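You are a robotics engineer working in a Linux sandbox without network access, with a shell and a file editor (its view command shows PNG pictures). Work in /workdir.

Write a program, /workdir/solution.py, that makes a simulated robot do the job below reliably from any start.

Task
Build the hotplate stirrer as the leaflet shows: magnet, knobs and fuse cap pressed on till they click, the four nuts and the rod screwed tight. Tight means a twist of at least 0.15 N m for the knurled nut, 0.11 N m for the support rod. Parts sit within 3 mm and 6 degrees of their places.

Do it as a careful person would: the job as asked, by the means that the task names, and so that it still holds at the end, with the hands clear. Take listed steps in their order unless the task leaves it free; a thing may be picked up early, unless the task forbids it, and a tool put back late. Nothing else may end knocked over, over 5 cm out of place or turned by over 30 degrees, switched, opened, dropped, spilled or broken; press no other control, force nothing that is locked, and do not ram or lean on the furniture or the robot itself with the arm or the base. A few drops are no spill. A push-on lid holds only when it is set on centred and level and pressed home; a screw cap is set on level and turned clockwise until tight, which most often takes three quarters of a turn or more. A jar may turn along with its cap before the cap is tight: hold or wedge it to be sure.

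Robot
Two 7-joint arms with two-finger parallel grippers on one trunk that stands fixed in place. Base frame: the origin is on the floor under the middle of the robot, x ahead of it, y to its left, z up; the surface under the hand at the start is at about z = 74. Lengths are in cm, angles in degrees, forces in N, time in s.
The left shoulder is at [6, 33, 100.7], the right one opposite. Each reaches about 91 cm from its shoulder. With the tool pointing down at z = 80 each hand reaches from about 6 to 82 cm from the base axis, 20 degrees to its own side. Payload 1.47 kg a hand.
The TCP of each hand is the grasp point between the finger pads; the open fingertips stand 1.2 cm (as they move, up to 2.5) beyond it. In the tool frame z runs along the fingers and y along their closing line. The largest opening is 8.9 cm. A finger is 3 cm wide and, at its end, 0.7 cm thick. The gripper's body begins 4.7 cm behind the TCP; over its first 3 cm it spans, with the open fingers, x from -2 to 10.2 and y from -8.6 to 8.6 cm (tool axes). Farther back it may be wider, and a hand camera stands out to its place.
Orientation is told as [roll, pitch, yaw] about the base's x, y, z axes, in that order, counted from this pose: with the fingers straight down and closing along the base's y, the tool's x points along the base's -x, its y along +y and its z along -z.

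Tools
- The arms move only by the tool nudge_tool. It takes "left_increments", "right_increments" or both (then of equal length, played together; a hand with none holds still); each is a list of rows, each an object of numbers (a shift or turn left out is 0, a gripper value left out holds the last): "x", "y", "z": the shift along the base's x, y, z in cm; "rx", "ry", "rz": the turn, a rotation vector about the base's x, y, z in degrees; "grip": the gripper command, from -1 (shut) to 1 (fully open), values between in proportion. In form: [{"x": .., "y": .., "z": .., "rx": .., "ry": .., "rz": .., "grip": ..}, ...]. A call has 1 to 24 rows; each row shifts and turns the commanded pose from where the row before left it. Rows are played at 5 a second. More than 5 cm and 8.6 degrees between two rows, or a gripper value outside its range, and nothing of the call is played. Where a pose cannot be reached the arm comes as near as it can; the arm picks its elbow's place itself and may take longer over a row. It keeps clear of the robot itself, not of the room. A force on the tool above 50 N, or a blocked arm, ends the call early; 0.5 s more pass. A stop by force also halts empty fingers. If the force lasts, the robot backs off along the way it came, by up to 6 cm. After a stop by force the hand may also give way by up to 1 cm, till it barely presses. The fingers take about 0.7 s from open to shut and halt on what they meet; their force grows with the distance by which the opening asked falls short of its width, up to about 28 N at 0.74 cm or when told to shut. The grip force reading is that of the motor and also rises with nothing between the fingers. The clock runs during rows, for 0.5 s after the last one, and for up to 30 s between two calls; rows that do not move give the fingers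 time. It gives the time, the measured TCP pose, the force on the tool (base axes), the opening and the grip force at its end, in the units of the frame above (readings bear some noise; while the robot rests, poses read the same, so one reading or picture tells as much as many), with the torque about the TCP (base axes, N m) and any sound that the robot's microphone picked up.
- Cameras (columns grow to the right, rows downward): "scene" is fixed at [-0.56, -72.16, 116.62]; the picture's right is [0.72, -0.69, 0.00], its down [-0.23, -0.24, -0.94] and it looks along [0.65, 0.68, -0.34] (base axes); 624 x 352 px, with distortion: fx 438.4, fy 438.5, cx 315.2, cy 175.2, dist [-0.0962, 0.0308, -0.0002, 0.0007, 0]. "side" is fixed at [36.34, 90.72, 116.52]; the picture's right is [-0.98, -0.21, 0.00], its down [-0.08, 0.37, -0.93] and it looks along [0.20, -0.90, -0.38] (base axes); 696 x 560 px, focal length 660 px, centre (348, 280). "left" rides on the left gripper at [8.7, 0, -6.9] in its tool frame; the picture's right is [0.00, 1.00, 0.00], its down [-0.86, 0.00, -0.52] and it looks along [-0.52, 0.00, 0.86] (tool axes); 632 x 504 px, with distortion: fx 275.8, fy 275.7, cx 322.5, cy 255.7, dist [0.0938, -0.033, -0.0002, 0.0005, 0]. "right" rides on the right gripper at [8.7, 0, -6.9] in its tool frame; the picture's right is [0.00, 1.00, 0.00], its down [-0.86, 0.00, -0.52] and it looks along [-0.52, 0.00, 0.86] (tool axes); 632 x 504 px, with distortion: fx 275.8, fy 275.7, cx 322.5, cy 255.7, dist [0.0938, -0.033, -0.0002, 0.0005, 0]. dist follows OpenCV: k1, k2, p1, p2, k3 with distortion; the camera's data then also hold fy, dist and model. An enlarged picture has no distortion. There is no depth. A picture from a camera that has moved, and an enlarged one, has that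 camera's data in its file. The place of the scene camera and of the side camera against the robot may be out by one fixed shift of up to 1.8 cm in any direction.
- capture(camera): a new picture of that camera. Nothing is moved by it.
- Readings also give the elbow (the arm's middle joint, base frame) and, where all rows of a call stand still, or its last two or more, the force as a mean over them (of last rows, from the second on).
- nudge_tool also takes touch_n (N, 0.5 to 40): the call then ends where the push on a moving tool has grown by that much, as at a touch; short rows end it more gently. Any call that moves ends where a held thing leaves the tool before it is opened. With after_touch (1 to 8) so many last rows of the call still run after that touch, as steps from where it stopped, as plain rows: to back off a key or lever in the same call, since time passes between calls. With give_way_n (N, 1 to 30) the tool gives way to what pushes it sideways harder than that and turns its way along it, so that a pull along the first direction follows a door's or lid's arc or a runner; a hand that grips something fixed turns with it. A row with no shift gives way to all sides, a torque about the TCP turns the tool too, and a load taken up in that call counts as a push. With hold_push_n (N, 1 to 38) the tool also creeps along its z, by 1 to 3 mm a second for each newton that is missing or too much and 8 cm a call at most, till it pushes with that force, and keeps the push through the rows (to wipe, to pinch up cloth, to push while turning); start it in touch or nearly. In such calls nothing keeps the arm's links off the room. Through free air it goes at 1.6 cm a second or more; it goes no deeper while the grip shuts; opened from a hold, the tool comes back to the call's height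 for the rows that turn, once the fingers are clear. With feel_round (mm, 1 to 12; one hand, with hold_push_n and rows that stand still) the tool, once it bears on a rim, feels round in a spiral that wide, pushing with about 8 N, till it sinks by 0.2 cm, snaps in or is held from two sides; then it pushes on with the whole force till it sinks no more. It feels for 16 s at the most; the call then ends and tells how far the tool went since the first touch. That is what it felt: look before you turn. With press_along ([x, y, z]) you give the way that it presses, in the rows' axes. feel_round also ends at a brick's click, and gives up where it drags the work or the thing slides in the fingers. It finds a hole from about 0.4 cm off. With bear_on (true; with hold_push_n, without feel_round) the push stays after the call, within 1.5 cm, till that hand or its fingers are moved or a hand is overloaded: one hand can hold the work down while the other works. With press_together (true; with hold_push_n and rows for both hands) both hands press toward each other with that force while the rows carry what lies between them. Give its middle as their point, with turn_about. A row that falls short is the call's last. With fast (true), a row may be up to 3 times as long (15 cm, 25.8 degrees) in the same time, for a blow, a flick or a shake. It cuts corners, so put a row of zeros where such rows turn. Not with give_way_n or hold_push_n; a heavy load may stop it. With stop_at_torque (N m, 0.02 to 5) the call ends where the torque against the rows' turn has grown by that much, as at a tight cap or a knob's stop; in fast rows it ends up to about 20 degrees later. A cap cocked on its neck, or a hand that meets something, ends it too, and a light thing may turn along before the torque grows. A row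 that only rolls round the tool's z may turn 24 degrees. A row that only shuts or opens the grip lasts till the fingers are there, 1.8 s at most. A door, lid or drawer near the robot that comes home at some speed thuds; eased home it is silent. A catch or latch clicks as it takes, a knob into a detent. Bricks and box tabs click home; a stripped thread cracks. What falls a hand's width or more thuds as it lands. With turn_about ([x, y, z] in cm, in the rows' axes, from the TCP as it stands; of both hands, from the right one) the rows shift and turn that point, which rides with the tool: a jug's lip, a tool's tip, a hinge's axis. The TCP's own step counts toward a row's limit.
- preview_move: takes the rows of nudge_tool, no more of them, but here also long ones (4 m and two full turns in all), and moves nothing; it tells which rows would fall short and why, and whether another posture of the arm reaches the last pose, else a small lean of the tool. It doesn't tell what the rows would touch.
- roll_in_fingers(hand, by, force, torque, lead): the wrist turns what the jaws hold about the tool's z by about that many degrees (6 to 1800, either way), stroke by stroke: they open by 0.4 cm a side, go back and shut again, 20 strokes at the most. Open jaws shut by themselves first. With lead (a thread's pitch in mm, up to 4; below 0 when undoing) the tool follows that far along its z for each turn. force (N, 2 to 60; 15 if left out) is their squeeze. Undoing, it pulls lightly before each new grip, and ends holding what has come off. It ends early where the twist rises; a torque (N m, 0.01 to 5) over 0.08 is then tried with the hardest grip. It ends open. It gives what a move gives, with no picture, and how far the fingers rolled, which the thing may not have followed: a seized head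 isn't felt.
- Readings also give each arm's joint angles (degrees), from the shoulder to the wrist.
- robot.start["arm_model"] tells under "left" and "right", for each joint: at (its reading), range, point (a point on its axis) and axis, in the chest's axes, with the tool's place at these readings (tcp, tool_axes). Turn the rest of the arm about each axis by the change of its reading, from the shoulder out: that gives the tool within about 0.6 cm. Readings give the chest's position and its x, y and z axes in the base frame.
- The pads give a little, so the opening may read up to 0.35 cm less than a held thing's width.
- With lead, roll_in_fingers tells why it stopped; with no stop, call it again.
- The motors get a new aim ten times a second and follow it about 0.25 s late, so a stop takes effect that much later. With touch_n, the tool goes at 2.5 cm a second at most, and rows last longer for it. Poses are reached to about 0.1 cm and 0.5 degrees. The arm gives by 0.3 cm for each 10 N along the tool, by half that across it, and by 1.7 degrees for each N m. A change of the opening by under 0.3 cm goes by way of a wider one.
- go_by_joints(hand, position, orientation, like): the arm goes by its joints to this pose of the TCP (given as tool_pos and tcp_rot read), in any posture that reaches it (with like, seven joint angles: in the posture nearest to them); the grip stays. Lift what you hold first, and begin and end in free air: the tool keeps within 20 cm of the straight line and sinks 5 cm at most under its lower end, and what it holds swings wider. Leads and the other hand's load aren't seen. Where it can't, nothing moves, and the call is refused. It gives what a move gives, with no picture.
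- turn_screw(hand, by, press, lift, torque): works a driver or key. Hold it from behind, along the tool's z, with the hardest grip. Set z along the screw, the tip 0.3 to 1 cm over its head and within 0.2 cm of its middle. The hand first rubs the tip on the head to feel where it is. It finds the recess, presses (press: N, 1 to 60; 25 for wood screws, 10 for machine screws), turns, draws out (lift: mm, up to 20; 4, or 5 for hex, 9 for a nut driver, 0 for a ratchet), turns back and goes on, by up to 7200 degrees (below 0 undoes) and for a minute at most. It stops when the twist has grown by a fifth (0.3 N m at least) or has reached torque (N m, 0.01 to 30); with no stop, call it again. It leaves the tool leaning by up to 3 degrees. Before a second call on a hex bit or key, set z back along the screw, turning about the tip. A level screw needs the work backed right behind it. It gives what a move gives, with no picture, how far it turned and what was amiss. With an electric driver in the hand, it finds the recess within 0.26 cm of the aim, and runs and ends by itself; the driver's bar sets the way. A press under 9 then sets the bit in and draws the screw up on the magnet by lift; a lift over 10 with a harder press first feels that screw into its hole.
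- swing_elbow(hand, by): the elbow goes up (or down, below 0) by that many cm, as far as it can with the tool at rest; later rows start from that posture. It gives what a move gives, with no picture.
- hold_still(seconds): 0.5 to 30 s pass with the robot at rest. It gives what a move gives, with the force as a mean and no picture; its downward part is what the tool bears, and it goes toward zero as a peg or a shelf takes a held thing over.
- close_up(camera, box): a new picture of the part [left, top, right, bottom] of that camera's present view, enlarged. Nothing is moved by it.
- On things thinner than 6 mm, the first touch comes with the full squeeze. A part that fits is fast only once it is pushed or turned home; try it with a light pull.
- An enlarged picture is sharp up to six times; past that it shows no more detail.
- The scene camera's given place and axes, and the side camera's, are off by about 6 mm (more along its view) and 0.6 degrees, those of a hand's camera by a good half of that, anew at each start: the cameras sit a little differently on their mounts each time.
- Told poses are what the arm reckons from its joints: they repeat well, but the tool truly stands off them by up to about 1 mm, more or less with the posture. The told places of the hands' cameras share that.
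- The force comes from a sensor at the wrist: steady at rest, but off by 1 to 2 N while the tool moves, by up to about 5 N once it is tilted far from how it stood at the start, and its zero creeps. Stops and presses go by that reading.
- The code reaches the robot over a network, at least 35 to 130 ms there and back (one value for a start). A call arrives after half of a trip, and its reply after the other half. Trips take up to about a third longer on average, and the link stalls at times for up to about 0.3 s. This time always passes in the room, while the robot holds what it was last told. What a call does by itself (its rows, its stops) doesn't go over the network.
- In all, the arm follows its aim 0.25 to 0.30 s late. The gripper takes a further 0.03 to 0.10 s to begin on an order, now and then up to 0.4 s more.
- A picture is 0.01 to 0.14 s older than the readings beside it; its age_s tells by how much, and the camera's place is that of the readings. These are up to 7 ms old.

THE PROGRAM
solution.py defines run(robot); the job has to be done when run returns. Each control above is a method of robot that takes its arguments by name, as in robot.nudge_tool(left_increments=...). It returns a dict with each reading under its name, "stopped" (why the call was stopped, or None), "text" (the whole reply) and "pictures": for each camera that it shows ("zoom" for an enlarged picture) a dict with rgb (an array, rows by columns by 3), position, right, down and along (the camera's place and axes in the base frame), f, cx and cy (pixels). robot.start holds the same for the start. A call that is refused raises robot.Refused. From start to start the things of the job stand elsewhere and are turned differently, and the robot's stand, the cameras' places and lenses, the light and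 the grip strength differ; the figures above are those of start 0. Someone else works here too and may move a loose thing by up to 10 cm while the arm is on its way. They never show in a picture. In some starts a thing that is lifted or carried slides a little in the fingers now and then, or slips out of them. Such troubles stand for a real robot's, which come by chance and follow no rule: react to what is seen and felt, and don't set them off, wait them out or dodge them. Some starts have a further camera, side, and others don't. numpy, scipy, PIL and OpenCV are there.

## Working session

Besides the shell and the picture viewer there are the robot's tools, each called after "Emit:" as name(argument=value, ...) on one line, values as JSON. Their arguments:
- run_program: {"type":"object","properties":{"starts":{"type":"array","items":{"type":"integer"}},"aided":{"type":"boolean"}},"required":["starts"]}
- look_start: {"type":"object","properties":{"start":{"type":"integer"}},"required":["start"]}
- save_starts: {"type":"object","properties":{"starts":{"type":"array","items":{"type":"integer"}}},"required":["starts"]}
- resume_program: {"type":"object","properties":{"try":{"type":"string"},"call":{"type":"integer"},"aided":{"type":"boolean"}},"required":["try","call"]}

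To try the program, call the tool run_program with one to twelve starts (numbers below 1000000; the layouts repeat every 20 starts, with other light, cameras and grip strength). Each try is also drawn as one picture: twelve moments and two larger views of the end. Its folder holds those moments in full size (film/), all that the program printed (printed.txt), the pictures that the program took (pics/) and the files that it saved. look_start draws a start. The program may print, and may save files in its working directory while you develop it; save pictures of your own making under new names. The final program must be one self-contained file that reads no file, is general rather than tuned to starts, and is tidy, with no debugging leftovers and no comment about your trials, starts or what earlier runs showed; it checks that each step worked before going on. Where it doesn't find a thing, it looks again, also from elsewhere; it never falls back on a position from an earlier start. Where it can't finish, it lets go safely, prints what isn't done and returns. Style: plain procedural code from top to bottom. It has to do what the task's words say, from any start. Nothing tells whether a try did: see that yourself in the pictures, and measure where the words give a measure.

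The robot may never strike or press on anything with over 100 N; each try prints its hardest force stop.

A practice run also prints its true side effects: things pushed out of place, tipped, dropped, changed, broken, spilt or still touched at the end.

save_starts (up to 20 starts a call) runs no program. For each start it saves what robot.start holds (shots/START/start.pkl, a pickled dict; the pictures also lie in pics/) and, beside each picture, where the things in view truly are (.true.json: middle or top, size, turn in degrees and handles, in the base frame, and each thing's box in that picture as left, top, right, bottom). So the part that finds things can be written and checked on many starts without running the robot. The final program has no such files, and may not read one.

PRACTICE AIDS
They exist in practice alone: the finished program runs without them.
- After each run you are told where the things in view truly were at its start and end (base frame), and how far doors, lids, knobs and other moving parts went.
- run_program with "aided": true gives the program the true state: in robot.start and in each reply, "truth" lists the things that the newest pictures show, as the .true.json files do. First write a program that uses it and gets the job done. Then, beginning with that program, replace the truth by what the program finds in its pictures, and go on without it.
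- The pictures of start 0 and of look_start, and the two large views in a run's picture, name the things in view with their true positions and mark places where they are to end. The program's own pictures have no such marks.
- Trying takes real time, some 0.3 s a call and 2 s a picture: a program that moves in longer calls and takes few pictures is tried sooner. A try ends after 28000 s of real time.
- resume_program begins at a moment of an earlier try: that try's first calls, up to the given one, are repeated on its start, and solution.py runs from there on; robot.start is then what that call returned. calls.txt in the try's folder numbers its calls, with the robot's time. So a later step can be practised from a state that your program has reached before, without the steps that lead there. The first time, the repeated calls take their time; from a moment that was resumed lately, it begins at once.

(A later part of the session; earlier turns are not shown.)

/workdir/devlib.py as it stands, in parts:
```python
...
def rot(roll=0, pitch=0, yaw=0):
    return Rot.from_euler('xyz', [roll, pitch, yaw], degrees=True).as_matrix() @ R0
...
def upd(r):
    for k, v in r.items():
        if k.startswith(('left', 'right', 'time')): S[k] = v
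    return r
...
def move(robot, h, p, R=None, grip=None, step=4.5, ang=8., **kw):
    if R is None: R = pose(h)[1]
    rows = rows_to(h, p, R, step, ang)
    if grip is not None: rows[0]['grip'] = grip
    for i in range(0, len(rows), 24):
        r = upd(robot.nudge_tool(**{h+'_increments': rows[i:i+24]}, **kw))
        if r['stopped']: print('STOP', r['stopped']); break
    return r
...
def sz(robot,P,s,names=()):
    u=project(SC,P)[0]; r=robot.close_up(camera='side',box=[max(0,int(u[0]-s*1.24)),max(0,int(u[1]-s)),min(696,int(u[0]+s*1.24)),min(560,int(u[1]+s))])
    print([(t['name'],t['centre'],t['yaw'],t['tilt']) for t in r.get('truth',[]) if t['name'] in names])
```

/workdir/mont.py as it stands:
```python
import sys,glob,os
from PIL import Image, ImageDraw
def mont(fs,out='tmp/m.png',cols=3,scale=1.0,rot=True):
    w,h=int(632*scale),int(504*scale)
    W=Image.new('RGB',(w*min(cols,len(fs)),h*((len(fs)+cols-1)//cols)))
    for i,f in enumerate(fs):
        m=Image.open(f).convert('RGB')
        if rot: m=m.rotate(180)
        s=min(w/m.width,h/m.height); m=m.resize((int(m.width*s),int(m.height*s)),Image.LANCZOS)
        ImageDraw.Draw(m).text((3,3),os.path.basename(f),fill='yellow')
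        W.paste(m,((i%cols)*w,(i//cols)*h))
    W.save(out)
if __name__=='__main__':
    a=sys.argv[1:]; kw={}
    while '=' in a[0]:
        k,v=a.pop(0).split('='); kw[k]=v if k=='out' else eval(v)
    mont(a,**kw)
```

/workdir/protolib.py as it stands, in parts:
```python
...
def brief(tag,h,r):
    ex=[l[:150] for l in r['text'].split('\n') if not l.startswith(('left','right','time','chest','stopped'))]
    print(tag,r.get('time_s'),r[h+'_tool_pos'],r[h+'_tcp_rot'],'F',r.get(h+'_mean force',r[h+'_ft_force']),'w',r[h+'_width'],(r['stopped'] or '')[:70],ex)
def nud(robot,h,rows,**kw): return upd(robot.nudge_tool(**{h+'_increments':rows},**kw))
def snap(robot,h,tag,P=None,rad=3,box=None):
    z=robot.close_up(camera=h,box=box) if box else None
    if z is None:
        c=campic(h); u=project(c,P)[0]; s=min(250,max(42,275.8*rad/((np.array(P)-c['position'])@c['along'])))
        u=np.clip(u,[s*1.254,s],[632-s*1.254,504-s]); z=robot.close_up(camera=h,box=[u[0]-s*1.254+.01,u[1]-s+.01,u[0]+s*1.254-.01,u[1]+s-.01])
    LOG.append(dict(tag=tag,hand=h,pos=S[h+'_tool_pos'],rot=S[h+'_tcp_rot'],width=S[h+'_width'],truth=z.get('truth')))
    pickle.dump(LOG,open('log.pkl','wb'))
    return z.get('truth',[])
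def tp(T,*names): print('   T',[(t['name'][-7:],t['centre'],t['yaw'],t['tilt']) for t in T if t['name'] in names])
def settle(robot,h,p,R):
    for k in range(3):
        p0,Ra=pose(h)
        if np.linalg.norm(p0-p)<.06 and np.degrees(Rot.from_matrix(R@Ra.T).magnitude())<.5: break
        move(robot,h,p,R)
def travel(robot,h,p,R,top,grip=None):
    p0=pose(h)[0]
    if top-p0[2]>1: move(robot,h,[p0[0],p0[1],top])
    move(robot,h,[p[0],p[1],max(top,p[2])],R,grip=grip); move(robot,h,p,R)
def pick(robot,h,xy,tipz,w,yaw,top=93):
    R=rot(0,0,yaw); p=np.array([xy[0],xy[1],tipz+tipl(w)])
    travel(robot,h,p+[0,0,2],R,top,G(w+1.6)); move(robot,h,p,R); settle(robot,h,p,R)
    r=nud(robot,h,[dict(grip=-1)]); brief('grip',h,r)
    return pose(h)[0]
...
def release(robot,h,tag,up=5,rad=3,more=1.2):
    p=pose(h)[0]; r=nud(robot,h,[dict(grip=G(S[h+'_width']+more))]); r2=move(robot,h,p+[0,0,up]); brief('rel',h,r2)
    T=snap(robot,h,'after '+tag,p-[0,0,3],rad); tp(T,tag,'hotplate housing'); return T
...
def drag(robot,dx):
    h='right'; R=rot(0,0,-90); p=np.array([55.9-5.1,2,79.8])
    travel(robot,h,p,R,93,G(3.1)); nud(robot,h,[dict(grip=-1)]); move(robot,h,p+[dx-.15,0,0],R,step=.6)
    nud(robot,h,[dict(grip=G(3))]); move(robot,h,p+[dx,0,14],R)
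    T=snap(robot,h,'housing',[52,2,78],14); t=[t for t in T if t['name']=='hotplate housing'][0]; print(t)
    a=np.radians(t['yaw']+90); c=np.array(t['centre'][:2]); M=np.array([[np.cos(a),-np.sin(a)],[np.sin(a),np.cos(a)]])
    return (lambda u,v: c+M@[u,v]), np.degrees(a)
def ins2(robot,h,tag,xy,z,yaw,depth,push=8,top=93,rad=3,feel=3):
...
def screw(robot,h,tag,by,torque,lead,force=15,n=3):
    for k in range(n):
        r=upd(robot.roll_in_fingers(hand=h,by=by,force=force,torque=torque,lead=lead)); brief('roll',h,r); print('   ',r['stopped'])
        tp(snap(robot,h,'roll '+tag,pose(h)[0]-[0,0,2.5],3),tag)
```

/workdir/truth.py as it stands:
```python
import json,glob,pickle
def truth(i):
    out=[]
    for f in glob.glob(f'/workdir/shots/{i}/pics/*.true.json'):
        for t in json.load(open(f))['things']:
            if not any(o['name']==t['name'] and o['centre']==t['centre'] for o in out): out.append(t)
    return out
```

```bash
cd /workdir; python3 -c "
from truth import truth
for s in (0,20,40,60): print(s,[(t['name'][-6:],t['centre'],t['yaw']) for t in truth(s) if t['name'] in ('hotplate housing','fuse','red knob','ring magnet')])
"
cat devlib.py protolib.py > solution.py; cat >> solution.py <<'EOF'
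def run(robot):
    upd(robot.start); k=round(robot.start['pictures']['scene']['position'][0])
    W,ya=drag(robot,-3.5)
    if k==74:
        move(robot,'right',[45,-25,95],rot()); h='left'
        pick(robot,h,(50.0,26.1),76.9,.6,0,top=100)
        move(robot,h,[50,26.1,86]); move(robot,h,[57,26.1,92]); move(robot,h,[62,5,92],rot(0,0,-30))
        ins2(robot,h,'fuse',W(11.45,-5),82+2.3+2.53,-30,2.0,push=4,top=90); release(robot,h,'fuse')
        move(robot,h,[57,26,92],rot(0,0,30))
        pick(robot,h,(49.8,29.8),75.2,2.1,90,top=90)
        move(robot,h,[49.8,29.8,90]); move(robot,h,[57,26.1,92],rot(0,0,30)); move(robot,h,[62,5,92],rot(0,0,-30))
        move(robot,h,[*W(11.45,-5),86.8]); 
        ins2(robot,h,'fuse cap',W(11.45,-5),82+.6+2.53,-30,.9,top=0,push=16); release(robot,h,'fuse cap')
        move(robot,h,[58,5,104]);move(robot,h,[45,35,106],rot())
        h='right'
        pick(robot,h,(58.5,-34.5),76.1,1.9,-92); ins2(robot,h,'circuit board',W(-9.0,0),78.3+.7+2.53,-90+ya,1.0,rad=8); release(robot,h,'circuit board',rad=8)
        pick(robot,h,(68.8,-33.1),75.85,2.4,-86); ins2(robot,h,'control panel',W(-9.0,0),81.4+.45+2.53,-90+ya,1.8,rad=9); release(robot,h,'control panel',rad=9)
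        for n,xy,z,v in (('red knob',(36.9,-6.4),74,4.7),('blue knob',(40.2,-29.3),74.6,-4.7)):
            pick(robot,h,xy,z+.4,3,-90)
            ins2(robot,h,n,W(-9.65,v),81.4+.4+2.47,-90,1.4,top=88,push=16); release(robot,h,n)
    if k==96:
        move(robot,'right',[45,-25,95],rot()); h='left'
        pick(robot,h,(47.65,18.25),92,1.0,0,top=102)
        move(robot,h,[47.65,18.25,98],step=1); snap(robot,h,'held rod',[47.65,18.25,81],3); sz(robot,[47.65,18.25,79],40)
        move(robot,h,[47.65,18.25,108]); b=W(11.5,5); R=rot(0,0,-20); p=np.array([*b,102.5]); travel(robot,h,p,R,108); settle(robot,h,p,R)
        snap(robot,h,'hover rod',[*b,81.5],3); sz(robot,[*b,82],40)
        brief('touch',h,nud(robot,h,[dict(z=-.15)]*24,touch_n=2.5)); brief('push',h,nud(robot,h,[{}]*4,hold_push_n=4)); snap(robot,h,'in rod',[*b,81.5],3); sz(robot,[*b,82],40)
        screw(robot,h,'support rod',1440,.14,1.5,n=2); sz(robot,[*b,82],40)
        move(robot,h,[*b,108]); move(robot,h,[45,25,108])
    if k==20:
        move(robot,'right',[45,-25,95],rot()); h='left'
        a=np.radians(-3); g=np.array([46.2,39.3])+6.55*np.array([-np.sin(a),np.cos(a)])
        pick(robot,h,g,76.42,.2,-3,top=100); move(robot,h,[*g,100],step=3)
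        ins2(robot,h,'heat shield',W(2.15,6.55),83.4+.6+2.75,ya,4.2,top=100,push=4,rad=10); release(robot,h,'heat shield',up=12,rad=10,more=.8)
        move(robot,h,[56,30,102],rot()); h='right'
        for xy,z,uv in (((38.1,8.0),74,(-5,5)),((51.7,-41.8),74.6,(5,-5)),((44.2,-24.5),74.6,(-5,-5)),((43.4,-19.2),74.6,(5,5))):
            pick(robot,h,xy,z+1.0,1.6,0); ins2(robot,h,'ceramic spacer',W(2.15+uv[0],uv[1]),83.4+1.0+2.54,0,3.3,push=4,top=90); release(robot,h,'ceramic spacer',more=.8)
        move(robot,'right',[45,-25,95],rot()); h='left'
        pick(robot,h,(63.2,38.4),76.8,1.3,-3,top=100); move(robot,h,[63.2,38.4,90],step=3); move(robot,h,[63.2,2,90],step=3)
        ins2(robot,h,'heater plate',W(2.15,0),83.4+.6+2.54,ya,1.6,top=89,push=4,rad=9); release(robot,h,'heater plate',rad=9,more=.8)
        move(robot,h,[58,5,104]);move(robot,h,[45,35,106],rot()); h='right'
        for xy,z,uv,lead,tq in (((44.5,-35.8),74.6,(-5,-5),1.5,.2),((48.5,-23.3),74.6,(-5,5),1.0,.25)):
            travel(robot,h,np.array([*xy,84]),rot(),92,0); T=snap(robot,h,'nut',[*xy,75],3); tp(T,'knurled nut')
            T=[t['centre'] for t in T if t['name']=='knurled nut' and np.hypot(t['centre'][0]-xy[0],t['centre'][1]-xy[1])<1.5]
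            if T: xy=T[0][:2]
            pick(robot,h,xy,z+.15,2,0,top=0); ins2(robot,h,'knurled nut',W(2.15+uv[0],uv[1]),83.4+.15+2.54,0,1.0,push=4,top=90,feel=0)
            screw(robot,h,'knurled nut',1440,tq,lead,n=2); release(robot,h,'knurled nut',more=0)
EOF
```

```text
0 [('ousing', [55.9, 2.0, 78.7], -90.0), ('fuse', [50.0, 26.1, 76.2], -93.0), ('magnet', [59.1, -19.9, 75.1], 150.0), ('d knob', [36.9, -6.4, 74.9], 82.0)]
20 [('ousing', [55.9, 2.0, 78.7], -90.0), ('fuse', [50.0, 26.1, 76.2], -93.0), ('magnet', [59.1, -19.9, 75.1], 150.0), ('d knob', [36.9, -6.4, 74.9], 82.0)]
40 [('ousing', [55.9, 2.0, 78.7], -90.0), ('fuse', [50.0, 26.1, 76.2], -93.0), ('magnet', [59.1, -19.9, 75.1], 150.0), ('d knob', [36.9, -6.4, 74.9], 82.0)]
60 [('ousing', [56.0, 2.0, 78.7], -90.0), ('fuse', [50.0, 26.1, 76.2], -93.0), ('magnet', [59.1, -19.9, 75.1], 150.0), ('d knob', [36.9, -6.5, 74.9], 82.0)]
```

Emit:
run_program(starts=[20,40,60], aided=true)

```text
start 20: the program ran to its end; ended at 153 s after 121 calls; force stops 3, the hardest at 73 N; side effects: none; picture: runs/013_start20/film.png
truly, at the start (base frame, cm): hotplate housing middle [55.9, 2.0, 78.7], turned -90.0 degrees; stirrer motor middle [70.4, -19.1, 76.6], turned -58.0 degrees; circuit board middle [58.5, -34.5, 77.3], turned -92.0 degrees; control panel middle [68.8, -33.1, 76.1], turned -86.0 degrees; fuse middle [50.0, 26.1, 76.2], turned -93.0 degrees; heat shield middle [46.2, 39.3, 76.7], turned -93.0 degrees; ceramic spacer middle [38.1, 8.0, 75.0], turned 150.0 degrees; ceramic spacer middle [51.7, -41.8, 75.6], turned 55.0 degrees; ceramic spacer middle [44.2, -24.5, 75.6], turned 11.0 degrees; ceramic spacer middle [43.4, -19.2, 75.6], turned 102.0 degrees; heater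 plate middle [63.2, 38.4, 76.9], turned -93.0 degrees; white top plate middle [62.2, 21.4, 77.4], turned -93.0 degrees; ring magnet middle [59.1, -19.9, 75.1], turned 150.0 degrees; red knob middle [36.9, -6.4, 74.9], turned 82.0 degrees; blue knob middle [40.2, -29.3, 75.5], turned 4.0 degrees; fuse cap middle [49.8, 29.8, 75.6], turned 34.0 degrees
truly, at the end (base frame, cm): hotplate housing middle [52.9, 2.0, 78.7], turned -90.0 degrees; stirrer motor middle [70.4, -19.1, 76.6], turned -58.0 degrees; circuit board middle [43.9, 2.0, 79.5], turned -90.0 degrees; control panel middle [44.0, 2.0, 80.5], turned -91.0 degrees; fuse middle [64.3, -3.1, 81.4], turned -123.0 degrees; heat shield middle [46.2, 39.3, 76.7], turned -93.0 degrees; ceramic spacer middle [38.1, 8.0, 75.0], turned 150.0 degrees; ceramic spacer middle [51.7, -41.8, 75.6], turned 55.0 degrees; ceramic spacer middle [44.2, -24.5, 75.6], turned 11.0 degrees; ceramic spacer middle [43.4, -19.2, 75.6], turned 102.0 degrees; heater plate middle [63.2, 38.4, 76.9], turned -93.0 degrees; white top plate middle [62.2, 21.4, 77.4], turned -93.0 degrees; ring magnet middle [59.1, -19.9, 75.1], turned 150.0 degrees; red knob middle [37.0, -6.4, 74.9], turned 82.0 degrees; blue knob middle [43.3, -2.6, 81.1], turned 19.0 degrees; fuse cap middle [64.2, -3.1, 82.5], turned -91.0 degrees
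d in row 18 (right hand): the force on the tool changed by as mu []
push 107.1 [43.95, 2.0, 82.73] [-0.1, -0.2, -90.2] F [-3.01, -1.59, 6.38] w 2.39  []
   T [('l panel', [44.0, 2.1, 80.5], -90.0, 0)]
rel 109.6 [43.92, 2.06, 87.35] [0.0, -0.2, -90.2] F [-0.1, 0.1, -0.2] w 3.63  []
   T [('housing', [52.9, 2.0, 78.7], -90.0, 0), ('l panel', [44.0, 2.1, 80.5], -90.0, 0)]
STOP stopped in row 1 (right hand): the force on the tool passed its limit at 56 N (the readings are from after the stop); the commanded pose is now the measured one
STOP stopped in row 1 (right hand): the force on the tool passed its limit at 73 N (the readings are from after the stop); the commanded pose is now the measured one
STOP stopped in row 1 (right hand): the force on the tool passed its limit at 56 N (the readings are from after the stop); the commanded pose is now the measured one
grip 119.1 [37.19, -6.21, 78.27] [1.1, 1.3, -90.7] F [-0.88, -0.66, 1.66] w 0.0  ['stops so far: 3, the hardest at 73 N']
   T [('ed knob', [37.0, -6.4, 74.9], 82.0, 0)]
touch 127.0 [43.25, 6.69, 83.81] [-0.3, 0.0, -90.0] F [-0.2, 0.1, 0.0] w 0.0 stopped in row 10 (right hand): the force on the tool changed by as mu ['stops so far: 3, the hardest at 73 N']
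push 128.6 [43.27, 6.71, 83.77] [-0.4, 0.1, -90.1] F [-6.06, -4.49, 14.33] w 0.0  ['stops so far: 3, the hardest at 73 N']
   T [('ed knob', [37.0, -6.4, 74.9], 82.0, 0)]
rel 131.5 [43.21, 6.76, 87.94] [-0.2, 0.1, -90.0] F [-0.2, 0.1, 0.0] w 1.2  ['stops so far: 3, the hardest at 73 N']
   T [('housing', [52.9, 2.0, 78.7], -90.0, 0), ('ed knob', [37.0, -6.4, 74.9], 82.0, 0)]
grip 138.7 [40.16, -29.3, 77.44] [0.1, 0.0, -90.0] F [-0.07, 0.09, -0.2] w 2.99  ['stops so far: 3, the hardest at 73 N']
   T [('ue knob', [43.2, -2.7, 82.8], 19.0, 0)]
touch 149.0 [43.22, -2.72, 84.09] [-0.1, 0.2, -90.0] F [-0.2, 0.0, -0.1] w 2.83 stopped in row 8 (right hand): the force on the tool changed by as muc ['stops so far: 3, the hardest at 73 N']
feel 151.3 [43.25, -2.68, 83.07] [0.0, 0.0, -89.8] F [-1.44, -1.17, 5.33] w 2.83 stopped in row 3 (right hand): it sank and bears again, or is held fro ['the right tool went since the first touch: [0.05, 0.06, -0.07]', 'heard: snap', 'stops so far: 3, the hardest at 73 N']
   T [('ue knob', [43.3, -2.6, 81.1], 19.0, 0)]
rel 153.4 [43.27, -2.67, 88.02] [0.0, 0.1, -89.9] F [-0.2, -0.1, 0.1] w 4.05  ['stops so far: 3, the hardest at 73 N']
   T [('housing', [52.9, 2.0, 78.7], -90.0, 0), ('ue knob', [43.3, -2.6, 81.1], 19.0, 0)]

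start 40: the program ran to its end; ended at 171 s after 35 calls; force stops 0; side effects: none; picture: runs/013_start40/film.png
truly, at the start (base frame, cm): hotplate housing middle [55.9, 2.0, 78.7], turned -90.0 degrees; stirrer motor middle [70.4, -19.1, 76.6], turned -58.0 degrees; circuit board middle [58.5, -34.5, 77.3], turned -92.0 degrees; control panel middle [68.8, -33.1, 76.1], turned -86.0 degrees; fuse middle [50.0, 26.1, 76.2], turned -93.0 degrees; heat shield middle [46.2, 39.3, 76.7], turned -93.0 degrees; ceramic spacer middle [38.1, 8.0, 75.0], turned 150.0 degrees; ceramic spacer middle [51.7, -41.8, 75.6], turned 55.0 degrees; ceramic spacer middle [44.2, -24.5, 75.6], turned 11.0 degrees; ceramic spacer middle [43.4, -19.2, 75.6], turned 102.0 degrees; heater plate middle [63.2, 38.4, 76.9], turned -93.0 degrees; white top plate middle [62.2, 21.4, 77.4], turned -93.0 degrees; ring magnet middle [59.1, -19.9, 75.1], turned 150.0 degrees; red knob middle [36.9, -6.4, 74.9], turned 82.0 degrees; blue knob middle [40.2, -29.3, 75.5], turned 4.0 degrees; fuse cap middle [49.8, 29.8, 75.6], turned 34.0 degrees
truly, at the end (base frame, cm): hotplate housing middle [52.8, 1.8, 78.7], turned -90.0 degrees; stirrer motor middle [70.4, -19.1, 76.6], turned -58.0 degrees; circuit board middle [58.5, -34.5, 77.3], turned -92.0 degrees; control panel middle [68.8, -33.1, 76.1], turned -86.0 degrees; fuse middle [50.0, 26.1, 76.2], turned -93.0 degrees; heat shield middle [46.2, 39.3, 76.7], turned -93.0 degrees; ceramic spacer middle [38.1, 8.0, 75.0], turned 150.0 degrees; ceramic spacer middle [51.7, -41.8, 75.6], turned 55.0 degrees; ceramic spacer middle [44.2, -24.5, 75.6], turned 11.0 degrees; ceramic spacer middle [43.4, -19.2, 75.6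], turned 102.0 degrees; heater plate middle [63.2, 38.4, 76.9], turned -93.0 degrees; white top plate middle [62.2, 21.4, 77.4], turned -93.0 degrees; ring magnet middle [59.1, -19.9, 75.1], turned 150.0 degrees; red knob middle [36.9, -6.4, 74.9], turned 82.0 degrees; blue knob middle [40.2, -29.3, 75.5], turned 4.0 degrees; fuse cap middle [49.8, 29.8, 75.6], turned 34.0 degrees
{'name': 'hotplate housing', 'centre': [52.8, 1.8, 78.7], 'size': [15.6, 25.7, 9.4], 'yaw': -90.0, 'tilt': 0, 'foot_top_z': [74.0, 83.3]}
grip 20.9 [47.71, 18.18, 94.54] [-0.1, 0.4, 0.1] F [-0.05, -0.21, -0.21] w 1.0  []
[]
[]
touch 31.9 [64.38, 6.7, 100.53] [-0.1, -0.3, -19.7] F [0.4, -0.7, -1.8] w 1.0 stopped in row 15 (left hand): the force on the tool changed by as muc []
push 33.4 [64.37, 6.7, 100.53] [0.0, -0.2, -19.7] F [1.24, -1.93, 2.32] w 1.0  []
[]
roll 100.3 [64.2, 6.81, 100.47] [-0.2, 0.1, -0.2] F [0.03, -0.13, -0.36] w 1.59  ['fingers rolled: 1060.0', 'strokes: 7']
    None
   T []
roll 167.1 [64.13, 6.83, 100.41] [0.1, -0.5, -11.2] F [0.14, 0.05, -0.48] w 1.73  ['fingers rolled: 1090.0', 'strokes: 7']
    None
   T []
[]

start 60: the program ran to its end; ended at 376 s after 179 calls; force stops 0; side effects: none; picture: runs/013_start60/film.png
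truly, at the start (base frame, cm): hotplate housing middle [56.0, 2.0, 78.7], turned -90.0 degrees; stirrer motor middle [70.4, -19.1, 76.6], turned -58.0 degrees; circuit board middle [58.4, -34.6, 77.3], turned -92.0 degrees; control panel middle [68.8, -33.1, 76.1], turned -86.0 degrees; fuse middle [50.0, 26.1, 76.2], turned -93.0 degrees; heat shield middle [46.2, 39.3, 76.7], turned -93.0 degrees; ceramic spacer middle [38.1, 8.0, 75.0], turned 150.0 degrees; ceramic spacer middle [51.7, -41.8, 75.6], turned 55.0 degrees; ceramic spacer middle [44.2, -24.6, 75.6], turned 11.0 degrees; ceramic spacer middle [43.4, -19.2, 75.6], turned 102.0 degrees; heater plate middle [63.2, 38.3, 76.9], turned -93.0 degrees; white top plate middle [62.2, 21.4, 77.4], turned -93.0 degrees; ring magnet middle [59.1, -19.9, 75.1], turned 150.0 degrees; red knob middle [36.9, -6.5, 74.9], turned 82.0 degrees; blue knob middle [40.2, -29.3, 75.5], turned 4.0 degrees; fuse cap middle [49.8, 29.8, 75.6], turned 34.0 degrees
truly, at the end (base frame, cm): hotplate housing middle [53.7, 1.6, 78.7], turned -90.0 degrees; stirrer motor middle [70.4, -19.1, 76.6], turned -58.0 degrees; circuit board middle [58.4, -34.6, 77.3], turned -92.0 degrees; control panel middle [68.8, -33.1, 76.1], turned -86.0 degrees; fuse middle [50.0, 26.1, 76.2], turned -93.0 degrees; heat shield middle [55.8, 1.5, 80.3], turned -90.0 degrees; ceramic spacer middle [50.8, 6.7, 81.0], turned 160.0 degrees; ceramic spacer middle [60.8, -3.5, 81.0], turned 67.0 degrees; ceramic spacer middle [50.8, -3.5, 81.0], turned 11.0 degrees; ceramic spacer middle [60.8, 6.5, 81.0], turned 103.0 degrees; heater plate middle [55.9, 1.5, 82.7], turned -90.0 degrees; white top plate middle [62.2, 21.4, 77.4], turned -93.0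 degrees; ring magnet middle [59.1, -19.9, 75.1], turned 150.0 degrees; red knob middle [36.9, -6.5, 74.9], turned 82.0 degrees; blue knob middle [40.2, -29.3, 75.5], turned 4.0 degrees; fuse cap middle [49.8, 29.8, 75.6], turned 34.0 degrees
 6.5, 81.0], 103.0, 0)]
rel 138.2 [60.88, 6.59, 88.57] [0.2, -0.2, -0.4] F [0.7, 0.2, 0.1] w 2.35  []
   T [('housing', [53.7, 1.6, 78.7], -90.0, 0), (' spacer', [50.9, 6.7, 81.0], 160.0, 0), (' spacer', [60.8, -3.5, 81.0], 67.0, 0), (' spacer', [50.9, -3.5, 81.0], 11.0, 0), (' spacer', [60.8, 6.5, 81.0], 103.0, 0)]
grip 149.0 [63.19, 38.43, 79.17] [-0.4, -0.1, -3.1] F [-0.39, -0.23, 4.53] w 2.0  []
   T [('r plate', [55.9, 1.6, 84.8], -90.0, 0)]
touch 164.7 [55.91, 1.59, 84.98] [-0.2, 0.1, 0.1] F [0.0, -0.4, -2.0] w 2.0 stopped in row 21 (left hand): the force on the tool changed by as muc []
push 166.3 [55.94, 1.56, 84.96] [-0.3, 0.0, 0.1] F [0.3, -0.39, 1.69] w 2.0  []
   T [('r plate', [55.9, 1.5, 82.7], -90.0, 0)]
rel 168.8 [55.85, 1.67, 89.68] [0.0, 0.2, 0.5] F [0.1, -0.3, -0.4] w 2.83  []
   T [('housing', [53.7, 1.6, 78.7], -90.0, 0), ('r plate', [55.8, 1.6, 82.7], -90.0, 0)]
   T []
grip 181.3 [44.58, -35.7, 77.3] [-0.1, 0.1, -0.1] F [0.4, 0.03, 0.23] w 2.16  []
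   T []
touch 190.9 [50.82, -3.33, 85.61] [0.0, -0.3, 0.5] F [0.4, 0.5, 0.2] w 2.13 stopped in row 10 (right hand): the force on the tool changed by as mu []
push 192.5 [50.89, -3.33, 85.6] [0.0, -0.4, 0.5] F [-1.0, -0.44, 3.54] w 2.05  []
   T []
roll 254.0 [50.79, -3.37, 84.99] [0.4, 0.5, 49.9] F [0.34, 0.27, 0.22] w 3.16  ['fingers rolled: 1210.0', 'strokes: 7']
    None
   T []
roll 332.1 [50.82, -3.31, 84.88] [0.9, 0.1, 65.5] F [0.27, 0.07, 0.39] w 3.16 the twist at the wrist rose to the torque asked for ['fingers rolled: 894.0', 'strokes: 9']
    the twist at the wrist rose to the torque asked for
   T []
rel 334.1 [50.83, -3.25, 89.89] [0.9, 0.0, 65.5] F [0.3, 0.2, 0.0] w 3.16  []
   T [('housing', [53.7, 1.6, 78.7], -90.0, 0)]
   T []
grip 342.4 [48.54, -23.27, 77.31] [0.3, 0.3, 0.0] F [0.29, 0.25, 0.47] w 2.16  []
   T []
touch 354.3 [50.38, 1.47, 87.93] [-0.1, -0.1, 0.5] F [0.8, 0.1, 0.1] w 2.16  []
push 355.9 [50.39, 1.46, 87.18] [-0.1, -0.2, 0.5] F [0.44, 0.19, 0.26] w 2.16  []
   T []
roll 371.2 [50.4, 1.5, 86.81] [0.0, 0.1, -179.7] F [0.33, 0.22, 0.49] w 0.0 the grip shut on nothing ['fingers rolled: 0.0', 'strokes: 0']
    the grip shut on nothing
   T []
roll 373.4 [50.41, 1.5, 86.81] [0.0, 0.1, -179.7] F [0.33, 0.19, 0.47] w 0.0 the jaws are shut, and hold nothing ['fingers rolled: 0.0', 'strokes: 0']
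    the jaws are shut, and hold nothing
   T []
rel 375.4 [50.34, 1.48, 91.86] [0.0, 0.2, -179.7] F [0.6, 0.0, 0.2] w 0.0  []
   T [('housing', [53.7, 1.6, 78.7], -90.0, 0)]
```

```bash
cd /workdir; head -32 runs/013_start20/printed.txt | cut -c1-230; echo; head -28 runs/013_start60/printed.txt | grep -v '^   T' | cut -c1-200;  python3 mont.py cols=5 scale=0.6 $(ls runs/013_start40/pics/*zoom.png | tail -10) $(ls runs/013_start60/pics/*zoom.png | tail -14 | head -10)
```

```text
{'name': 'hotplate housing', 'centre': [52.9, 2.0, 78.7], 'size': [15.6, 25.7, 9.4], 'yaw': -90.0, 'tilt': 0, 'foot_top_z': [74.0, 83.3]}
grip 19.4 [49.95, 26.12, 79.42] [-0.2, 0.4, 0.0] F [0.07, -0.08, 0.16] w 0.64  []
   T [('fuse', [64.4, -2.9, 84.1], -123.0, 0)]
touch 29.1 [64.27, -3.0, 86.73] [0.1, 0.2, -30.1] F [-0.4, -0.4, 0.1] w 0.64 stopped in row 8 (left hand): the force on the tool changed by as much []
feel 33.9 [64.19, -3.08, 84.62] [0.1, -0.1, -30.0] F [-0.95, -0.11, 1.86] w 0.64 stopped in row 3 (left hand): it sank and bears again, or is held from ['the left tool went since the first touch: [-0.08, -0.06, -2.07]']
   T [('fuse', [64.3, -3.1, 81.4], -123.0, 0)]
rel 35.9 [64.14, -3.08, 89.52] [0.1, 0.0, -30.0] F [0.0, -0.1, -0.6] w 1.79  []
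   T [('housing', [52.9, 2.0, 78.7], -90.0, 0), ('fuse', [64.3, -3.1, 81.4], -123.0, 0)]
grip 43.6 [49.79, 29.79, 77.76] [0.2, 0.0, 90.4] F [-0.14, -0.13, 1.12] w 2.05  []
   T [('use cap', [64.3, -2.9, 83.5], -90.0, 0)]
touch 55.8 [64.36, -3.05, 85.17] [0.3, 0.1, -30.1] F [-0.1, -0.5, 0.3] w 2.05 stopped in row 7 (left hand): the force on the tool changed by as much []
feel 58.7 [64.23, -3.16, 84.54] [0.1, -0.7, -29.5] F [-2.77, 0.25, 7.18] w 2.0 stopped in row 3 (left hand): it sank and bears again, or is held from ['the left tool went since the first touch: [-0.14, -0.08, -0.58]', 'heard: snap
   T [('use cap', [64.2, -3.1, 82.5], -91.0, 0)]
rel 60.8 [64.26, -3.19, 89.52] [0.0, -0.7, -29.5] F [0.1, -0.2, -0.1] w 3.24  []
   T [('housing', [52.9, 2.0, 78.7], -90.0, 0), ('use cap', [64.2, -3.1, 82.5], -91.0, 0)]
grip 73.8 [58.49, -34.56, 78.69] [-0.1, -0.4, -92.0] F [-0.1, -0.23, -0.01] w 1.79  []
   T [('t board', [43.9, 2.1, 80.4], -90.0, 0)]
touch 80.8 [43.91, 1.97, 81.98] [0.1, 0.0, -89.7] F [-0.4, -0.2, -0.6] w 1.79 stopped in row 3 (right hand): the force on the tool changed by as muc []
feel 83.7 [43.81, 1.97, 81.12] [-0.2, -0.3, -90.2] F [-1.43, -1.01, 4.56] w 1.79 stopped in row 3 (right hand): it sank and bears again, or is held fro ['the right tool went since the first touch: [-0.12, -0.02, -0.68]']
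   T [('t board', [43.8, 2.0, 79.5], -90.0, 0)]
rel 85.8 [43.86, 1.95, 86.15] [-0.1, -0.2, -90.2] F [-0.1, -0.1, -0.1] w 2.99  []
   T [('housing', [52.9, 2.0, 78.7], -90.0, 0), ('t board', [43.8, 2.0, 79.5], -90.0, 0)]
grip 95.2 [68.86, -33.18, 78.33] [-0.2, -0.3, -86.0] F [-0.22, 0.05, -0.24] w 2.39  []
   T [('l panel', [44.0, 2.1, 82.7], -90.0, 0)]
touch 105.5 [43.9, 2.0, 82.99] [0.2, -0.1, -90.0] F [-0.3, -0.1, -0.8] w 2.39 stopped in row 18 (right hand): the force on the tool changed by as mu []
push 107.1 [43.95, 2.0, 82.73] [-0.1, -0.2, -90.2] F [-3.01, -1.59, 6.38] w 2.39  []
   T [('l panel', [44.0, 2.1, 80.5], -90.0, 0)]
rel 109.6 [43.92, 2.06, 87.35] [0.0, -0.2, -90.2] F [-0.1, 0.1, -0.2] w 3.63  []
   T [('housing', [52.9, 2.0, 78.7], -90.0, 0), ('l panel', [44.0, 2.1, 80.5], -90.0, 0)]
STOP stopped in row 1 (right hand): the force on the tool passed its limit at 56 N (the readings are from after the stop); the commanded pose is now the measured one
STOP stopped in row 1 (right hand): the force on the tool passed its limit at 73 N (the readings are from after the stop); the commanded pose is now the measured one
STOP stopped in row 1 (right hand): the force on the tool passed its limit at 56 N (the readings are from after the stop); the commanded pose is now the measured one

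{'name': 'hotplate housing', 'centre': [53.7, 1.6, 78.7], 'size': [15.6, 25.7, 9.4], 'yaw': -90.0, 'tilt': 0, 'foot_top_z': [74.0, 83.3]}
grip 20.5 [46.57, 45.87, 78.88] [0.0, 0.1, -3.0] F [0.04, -0.06, 0.28] w 0.16  []
touch 34.7 [55.8, 8.12, 82.52] [-0.5, -0.1, -0.2] F [0.1, -0.2, 0.0] w 0.16 stopped in row 24 (left hand): the force on the tool changed by as muc []
push 36.3 [55.84, 8.08, 82.51] [-0.5, -0.4, -0.2] F [-0.12, 0.21, 2.88] w 0.16  []
rel 39.9 [55.83, 8.12, 94.33] [-0.2, -0.2, -0.2] F [0.4, 0.1, -0.2] w 1.0  []
grip 49.7 [38.14, 8.02, 77.53] [0.1, 0.0, 0.1] F [0.11, 0.05, 0.4] w 1.51  []
touch 57.9 [50.85, 6.63, 86.18] [-0.4, -0.1, -0.1] F [0.8, 0.6, 0.0] w 1.51 stopped in row 9 (right hand): the force on the tool changed by as muc []
push 59.5 [50.89, 6.6, 85.61] [-0.4, -0.1, -0.1] F [0.38, 1.48, 0.69] w 1.51  []
rel 61.7 [50.84, 6.63, 90.69] [-0.3, -0.1, 0.0] F [0.3, 0.1, 0.2] w 2.32  []
grip 70.5 [51.7, -41.78, 78.14] [-0.1, 0.1, 0.0] F [0.26, 0.11, 0.29] w 1.57  []
touch 81.0 [60.92, -3.39, 86.66] [-0.1, 0.3, 0.0] F [0.0, 0.1, 0.3] w 1.57 stopped in row 7 (right hand): the force on the tool changed by as muc []
push 82.6 [60.93, -3.37, 86.66] [-0.1, 0.3, 0.0] F [-1.15, -0.91, 3.75] w 1.57  []
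rel 85.2 [60.84, -3.37, 91.34] [-0.1, 0.3, 0.1] F [0.4, -0.4, -0.1] w 2.35  []
grip 94.0 [44.19, -24.55, 78.08] [-0.3, 0.2, 0.2] F [0.29, -0.1, 0.52] w 1.57  []
touch 106.9 [50.76, -3.41, 83.4] [-0.2, -0.3, -0.4] F [0.4, -0.1, 1.0] w 1.57 stopped in row 24 (right hand): the force on the tool changed by as mu []
push 108.5 [50.78, -3.39, 83.4] [-0.2, -0.3, -0.4] F [-0.31, -0.97, 3.77] w 1.57  []
rel 111.5 [50.78, -3.4, 88.24] [-0.2, -0.4, -0.4] F [0.6, -0.1, 0.1] w 2.35  []
```

View /workdir/tmp/m.png

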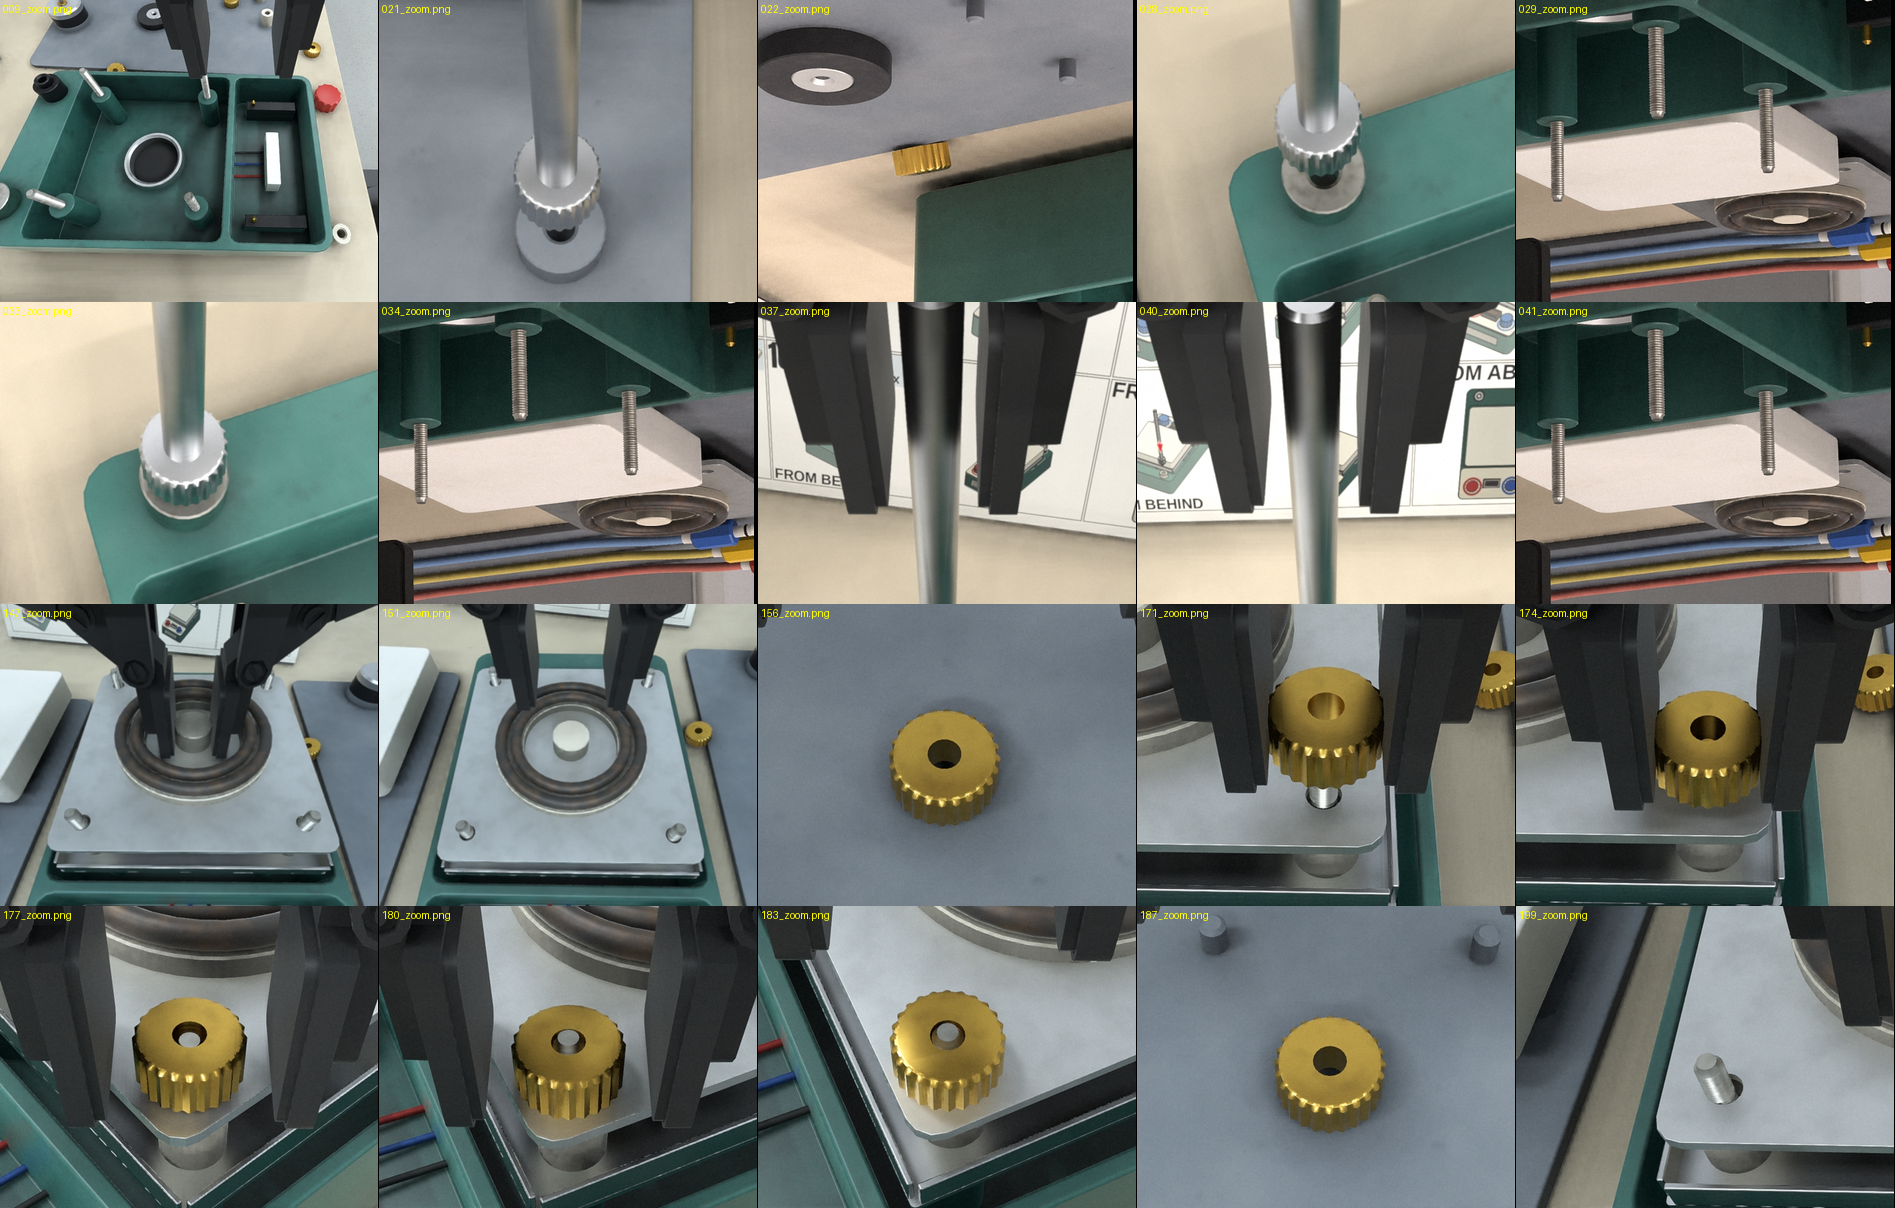

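```bash
cd /workdir; tail -22 runs/013_start60/printed.txt | grep -v '^   T' | cut -c1-260; sed -n '163,179p' runs/013_start60/calls.txt; ls runs/013_start40/film runs/013_start60/film;  python3 mont.py rot=False cols=3 scale=1 $(ls runs/013_start40/film/* | tail -3) $(ls runs/013_start60/film/* | tail -3)
```

```text
roll 254.0 [50.79, -3.37, 84.99] [0.4, 0.5, 49.9] F [0.34, 0.27, 0.22] w 3.16  ['fingers rolled: 1210.0', 'strokes: 7']
    None
roll 332.1 [50.82, -3.31, 84.88] [0.9, 0.1, 65.5] F [0.27, 0.07, 0.39] w 3.16 the twist at the wrist rose to the torque asked for ['fingers rolled: 894.0', 'strokes: 9']
    the twist at the wrist rose to the torque asked for
rel 334.1 [50.83, -3.25, 89.89] [0.9, 0.0, 65.5] F [0.3, 0.2, 0.0] w 3.16  []
grip 342.4 [48.54, -23.27, 77.31] [0.3, 0.3, 0.0] F [0.29, 0.25, 0.47] w 2.16  []
touch 354.3 [50.38, 1.47, 87.93] [-0.1, -0.1, 0.5] F [0.8, 0.1, 0.1] w 2.16  []
push 355.9 [50.39, 1.46, 87.18] [-0.1, -0.2, 0.5] F [0.44, 0.19, 0.26] w 2.16  []
roll 371.2 [50.4, 1.5, 86.81] [0.0, 0.1, -179.7] F [0.33, 0.22, 0.49] w 0.0 the grip shut on nothing ['fingers rolled: 0.0', 'strokes: 0']
    the grip shut on nothing
roll 373.4 [50.41, 1.5, 86.81] [0.0, 0.1, -179.7] F [0.33, 0.19, 0.47] w 0.0 the jaws are shut, and hold nothing ['fingers rolled: 0.0', 'strokes: 0']
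    the jaws are shut, and hold nothing
rel 375.4 [50.34, 1.48, 91.86] [0.0, 0.2, -179.7] F [0.6, 0.0, 0.2] w 0.0  []
163 343.6 s nudge_tool
164 346.3 s nudge_tool
165 347.9 s nudge_tool
166 348.7 s nudge_tool
167 349.6 s nudge_tool
168 350.4 s nudge_tool
169 350.5 s close_up
170 354.3 s nudge_tool
171 355.9 s nudge_tool
172 356.0 s close_up
173 371.2 s roll_in_fingers
174 371.3 s close_up
175 373.4 s roll_in_fingers
176 373.5 s close_up
177 374.4 s nudge_tool
178 375.4 s nudge_tool
179 375.5 s close_up
runs/013_start40/film:
00_0s.png
01_6s.png
02_11s.png
03_11s.png
04_16s.png
05_22s.png
06_28s.png
07_33s.png
08_100s.png
09_100s.png
10_167s.png
11_171s.png

runs/013_start60/film:
00_0s.png
01_19s.png
02_40s.png
03_58s.png
04_76s.png
05_94s.png
06_107s.png
07_127s.png
08_150s.png
09_177s.png
10_332s.png
11_376s.png
```

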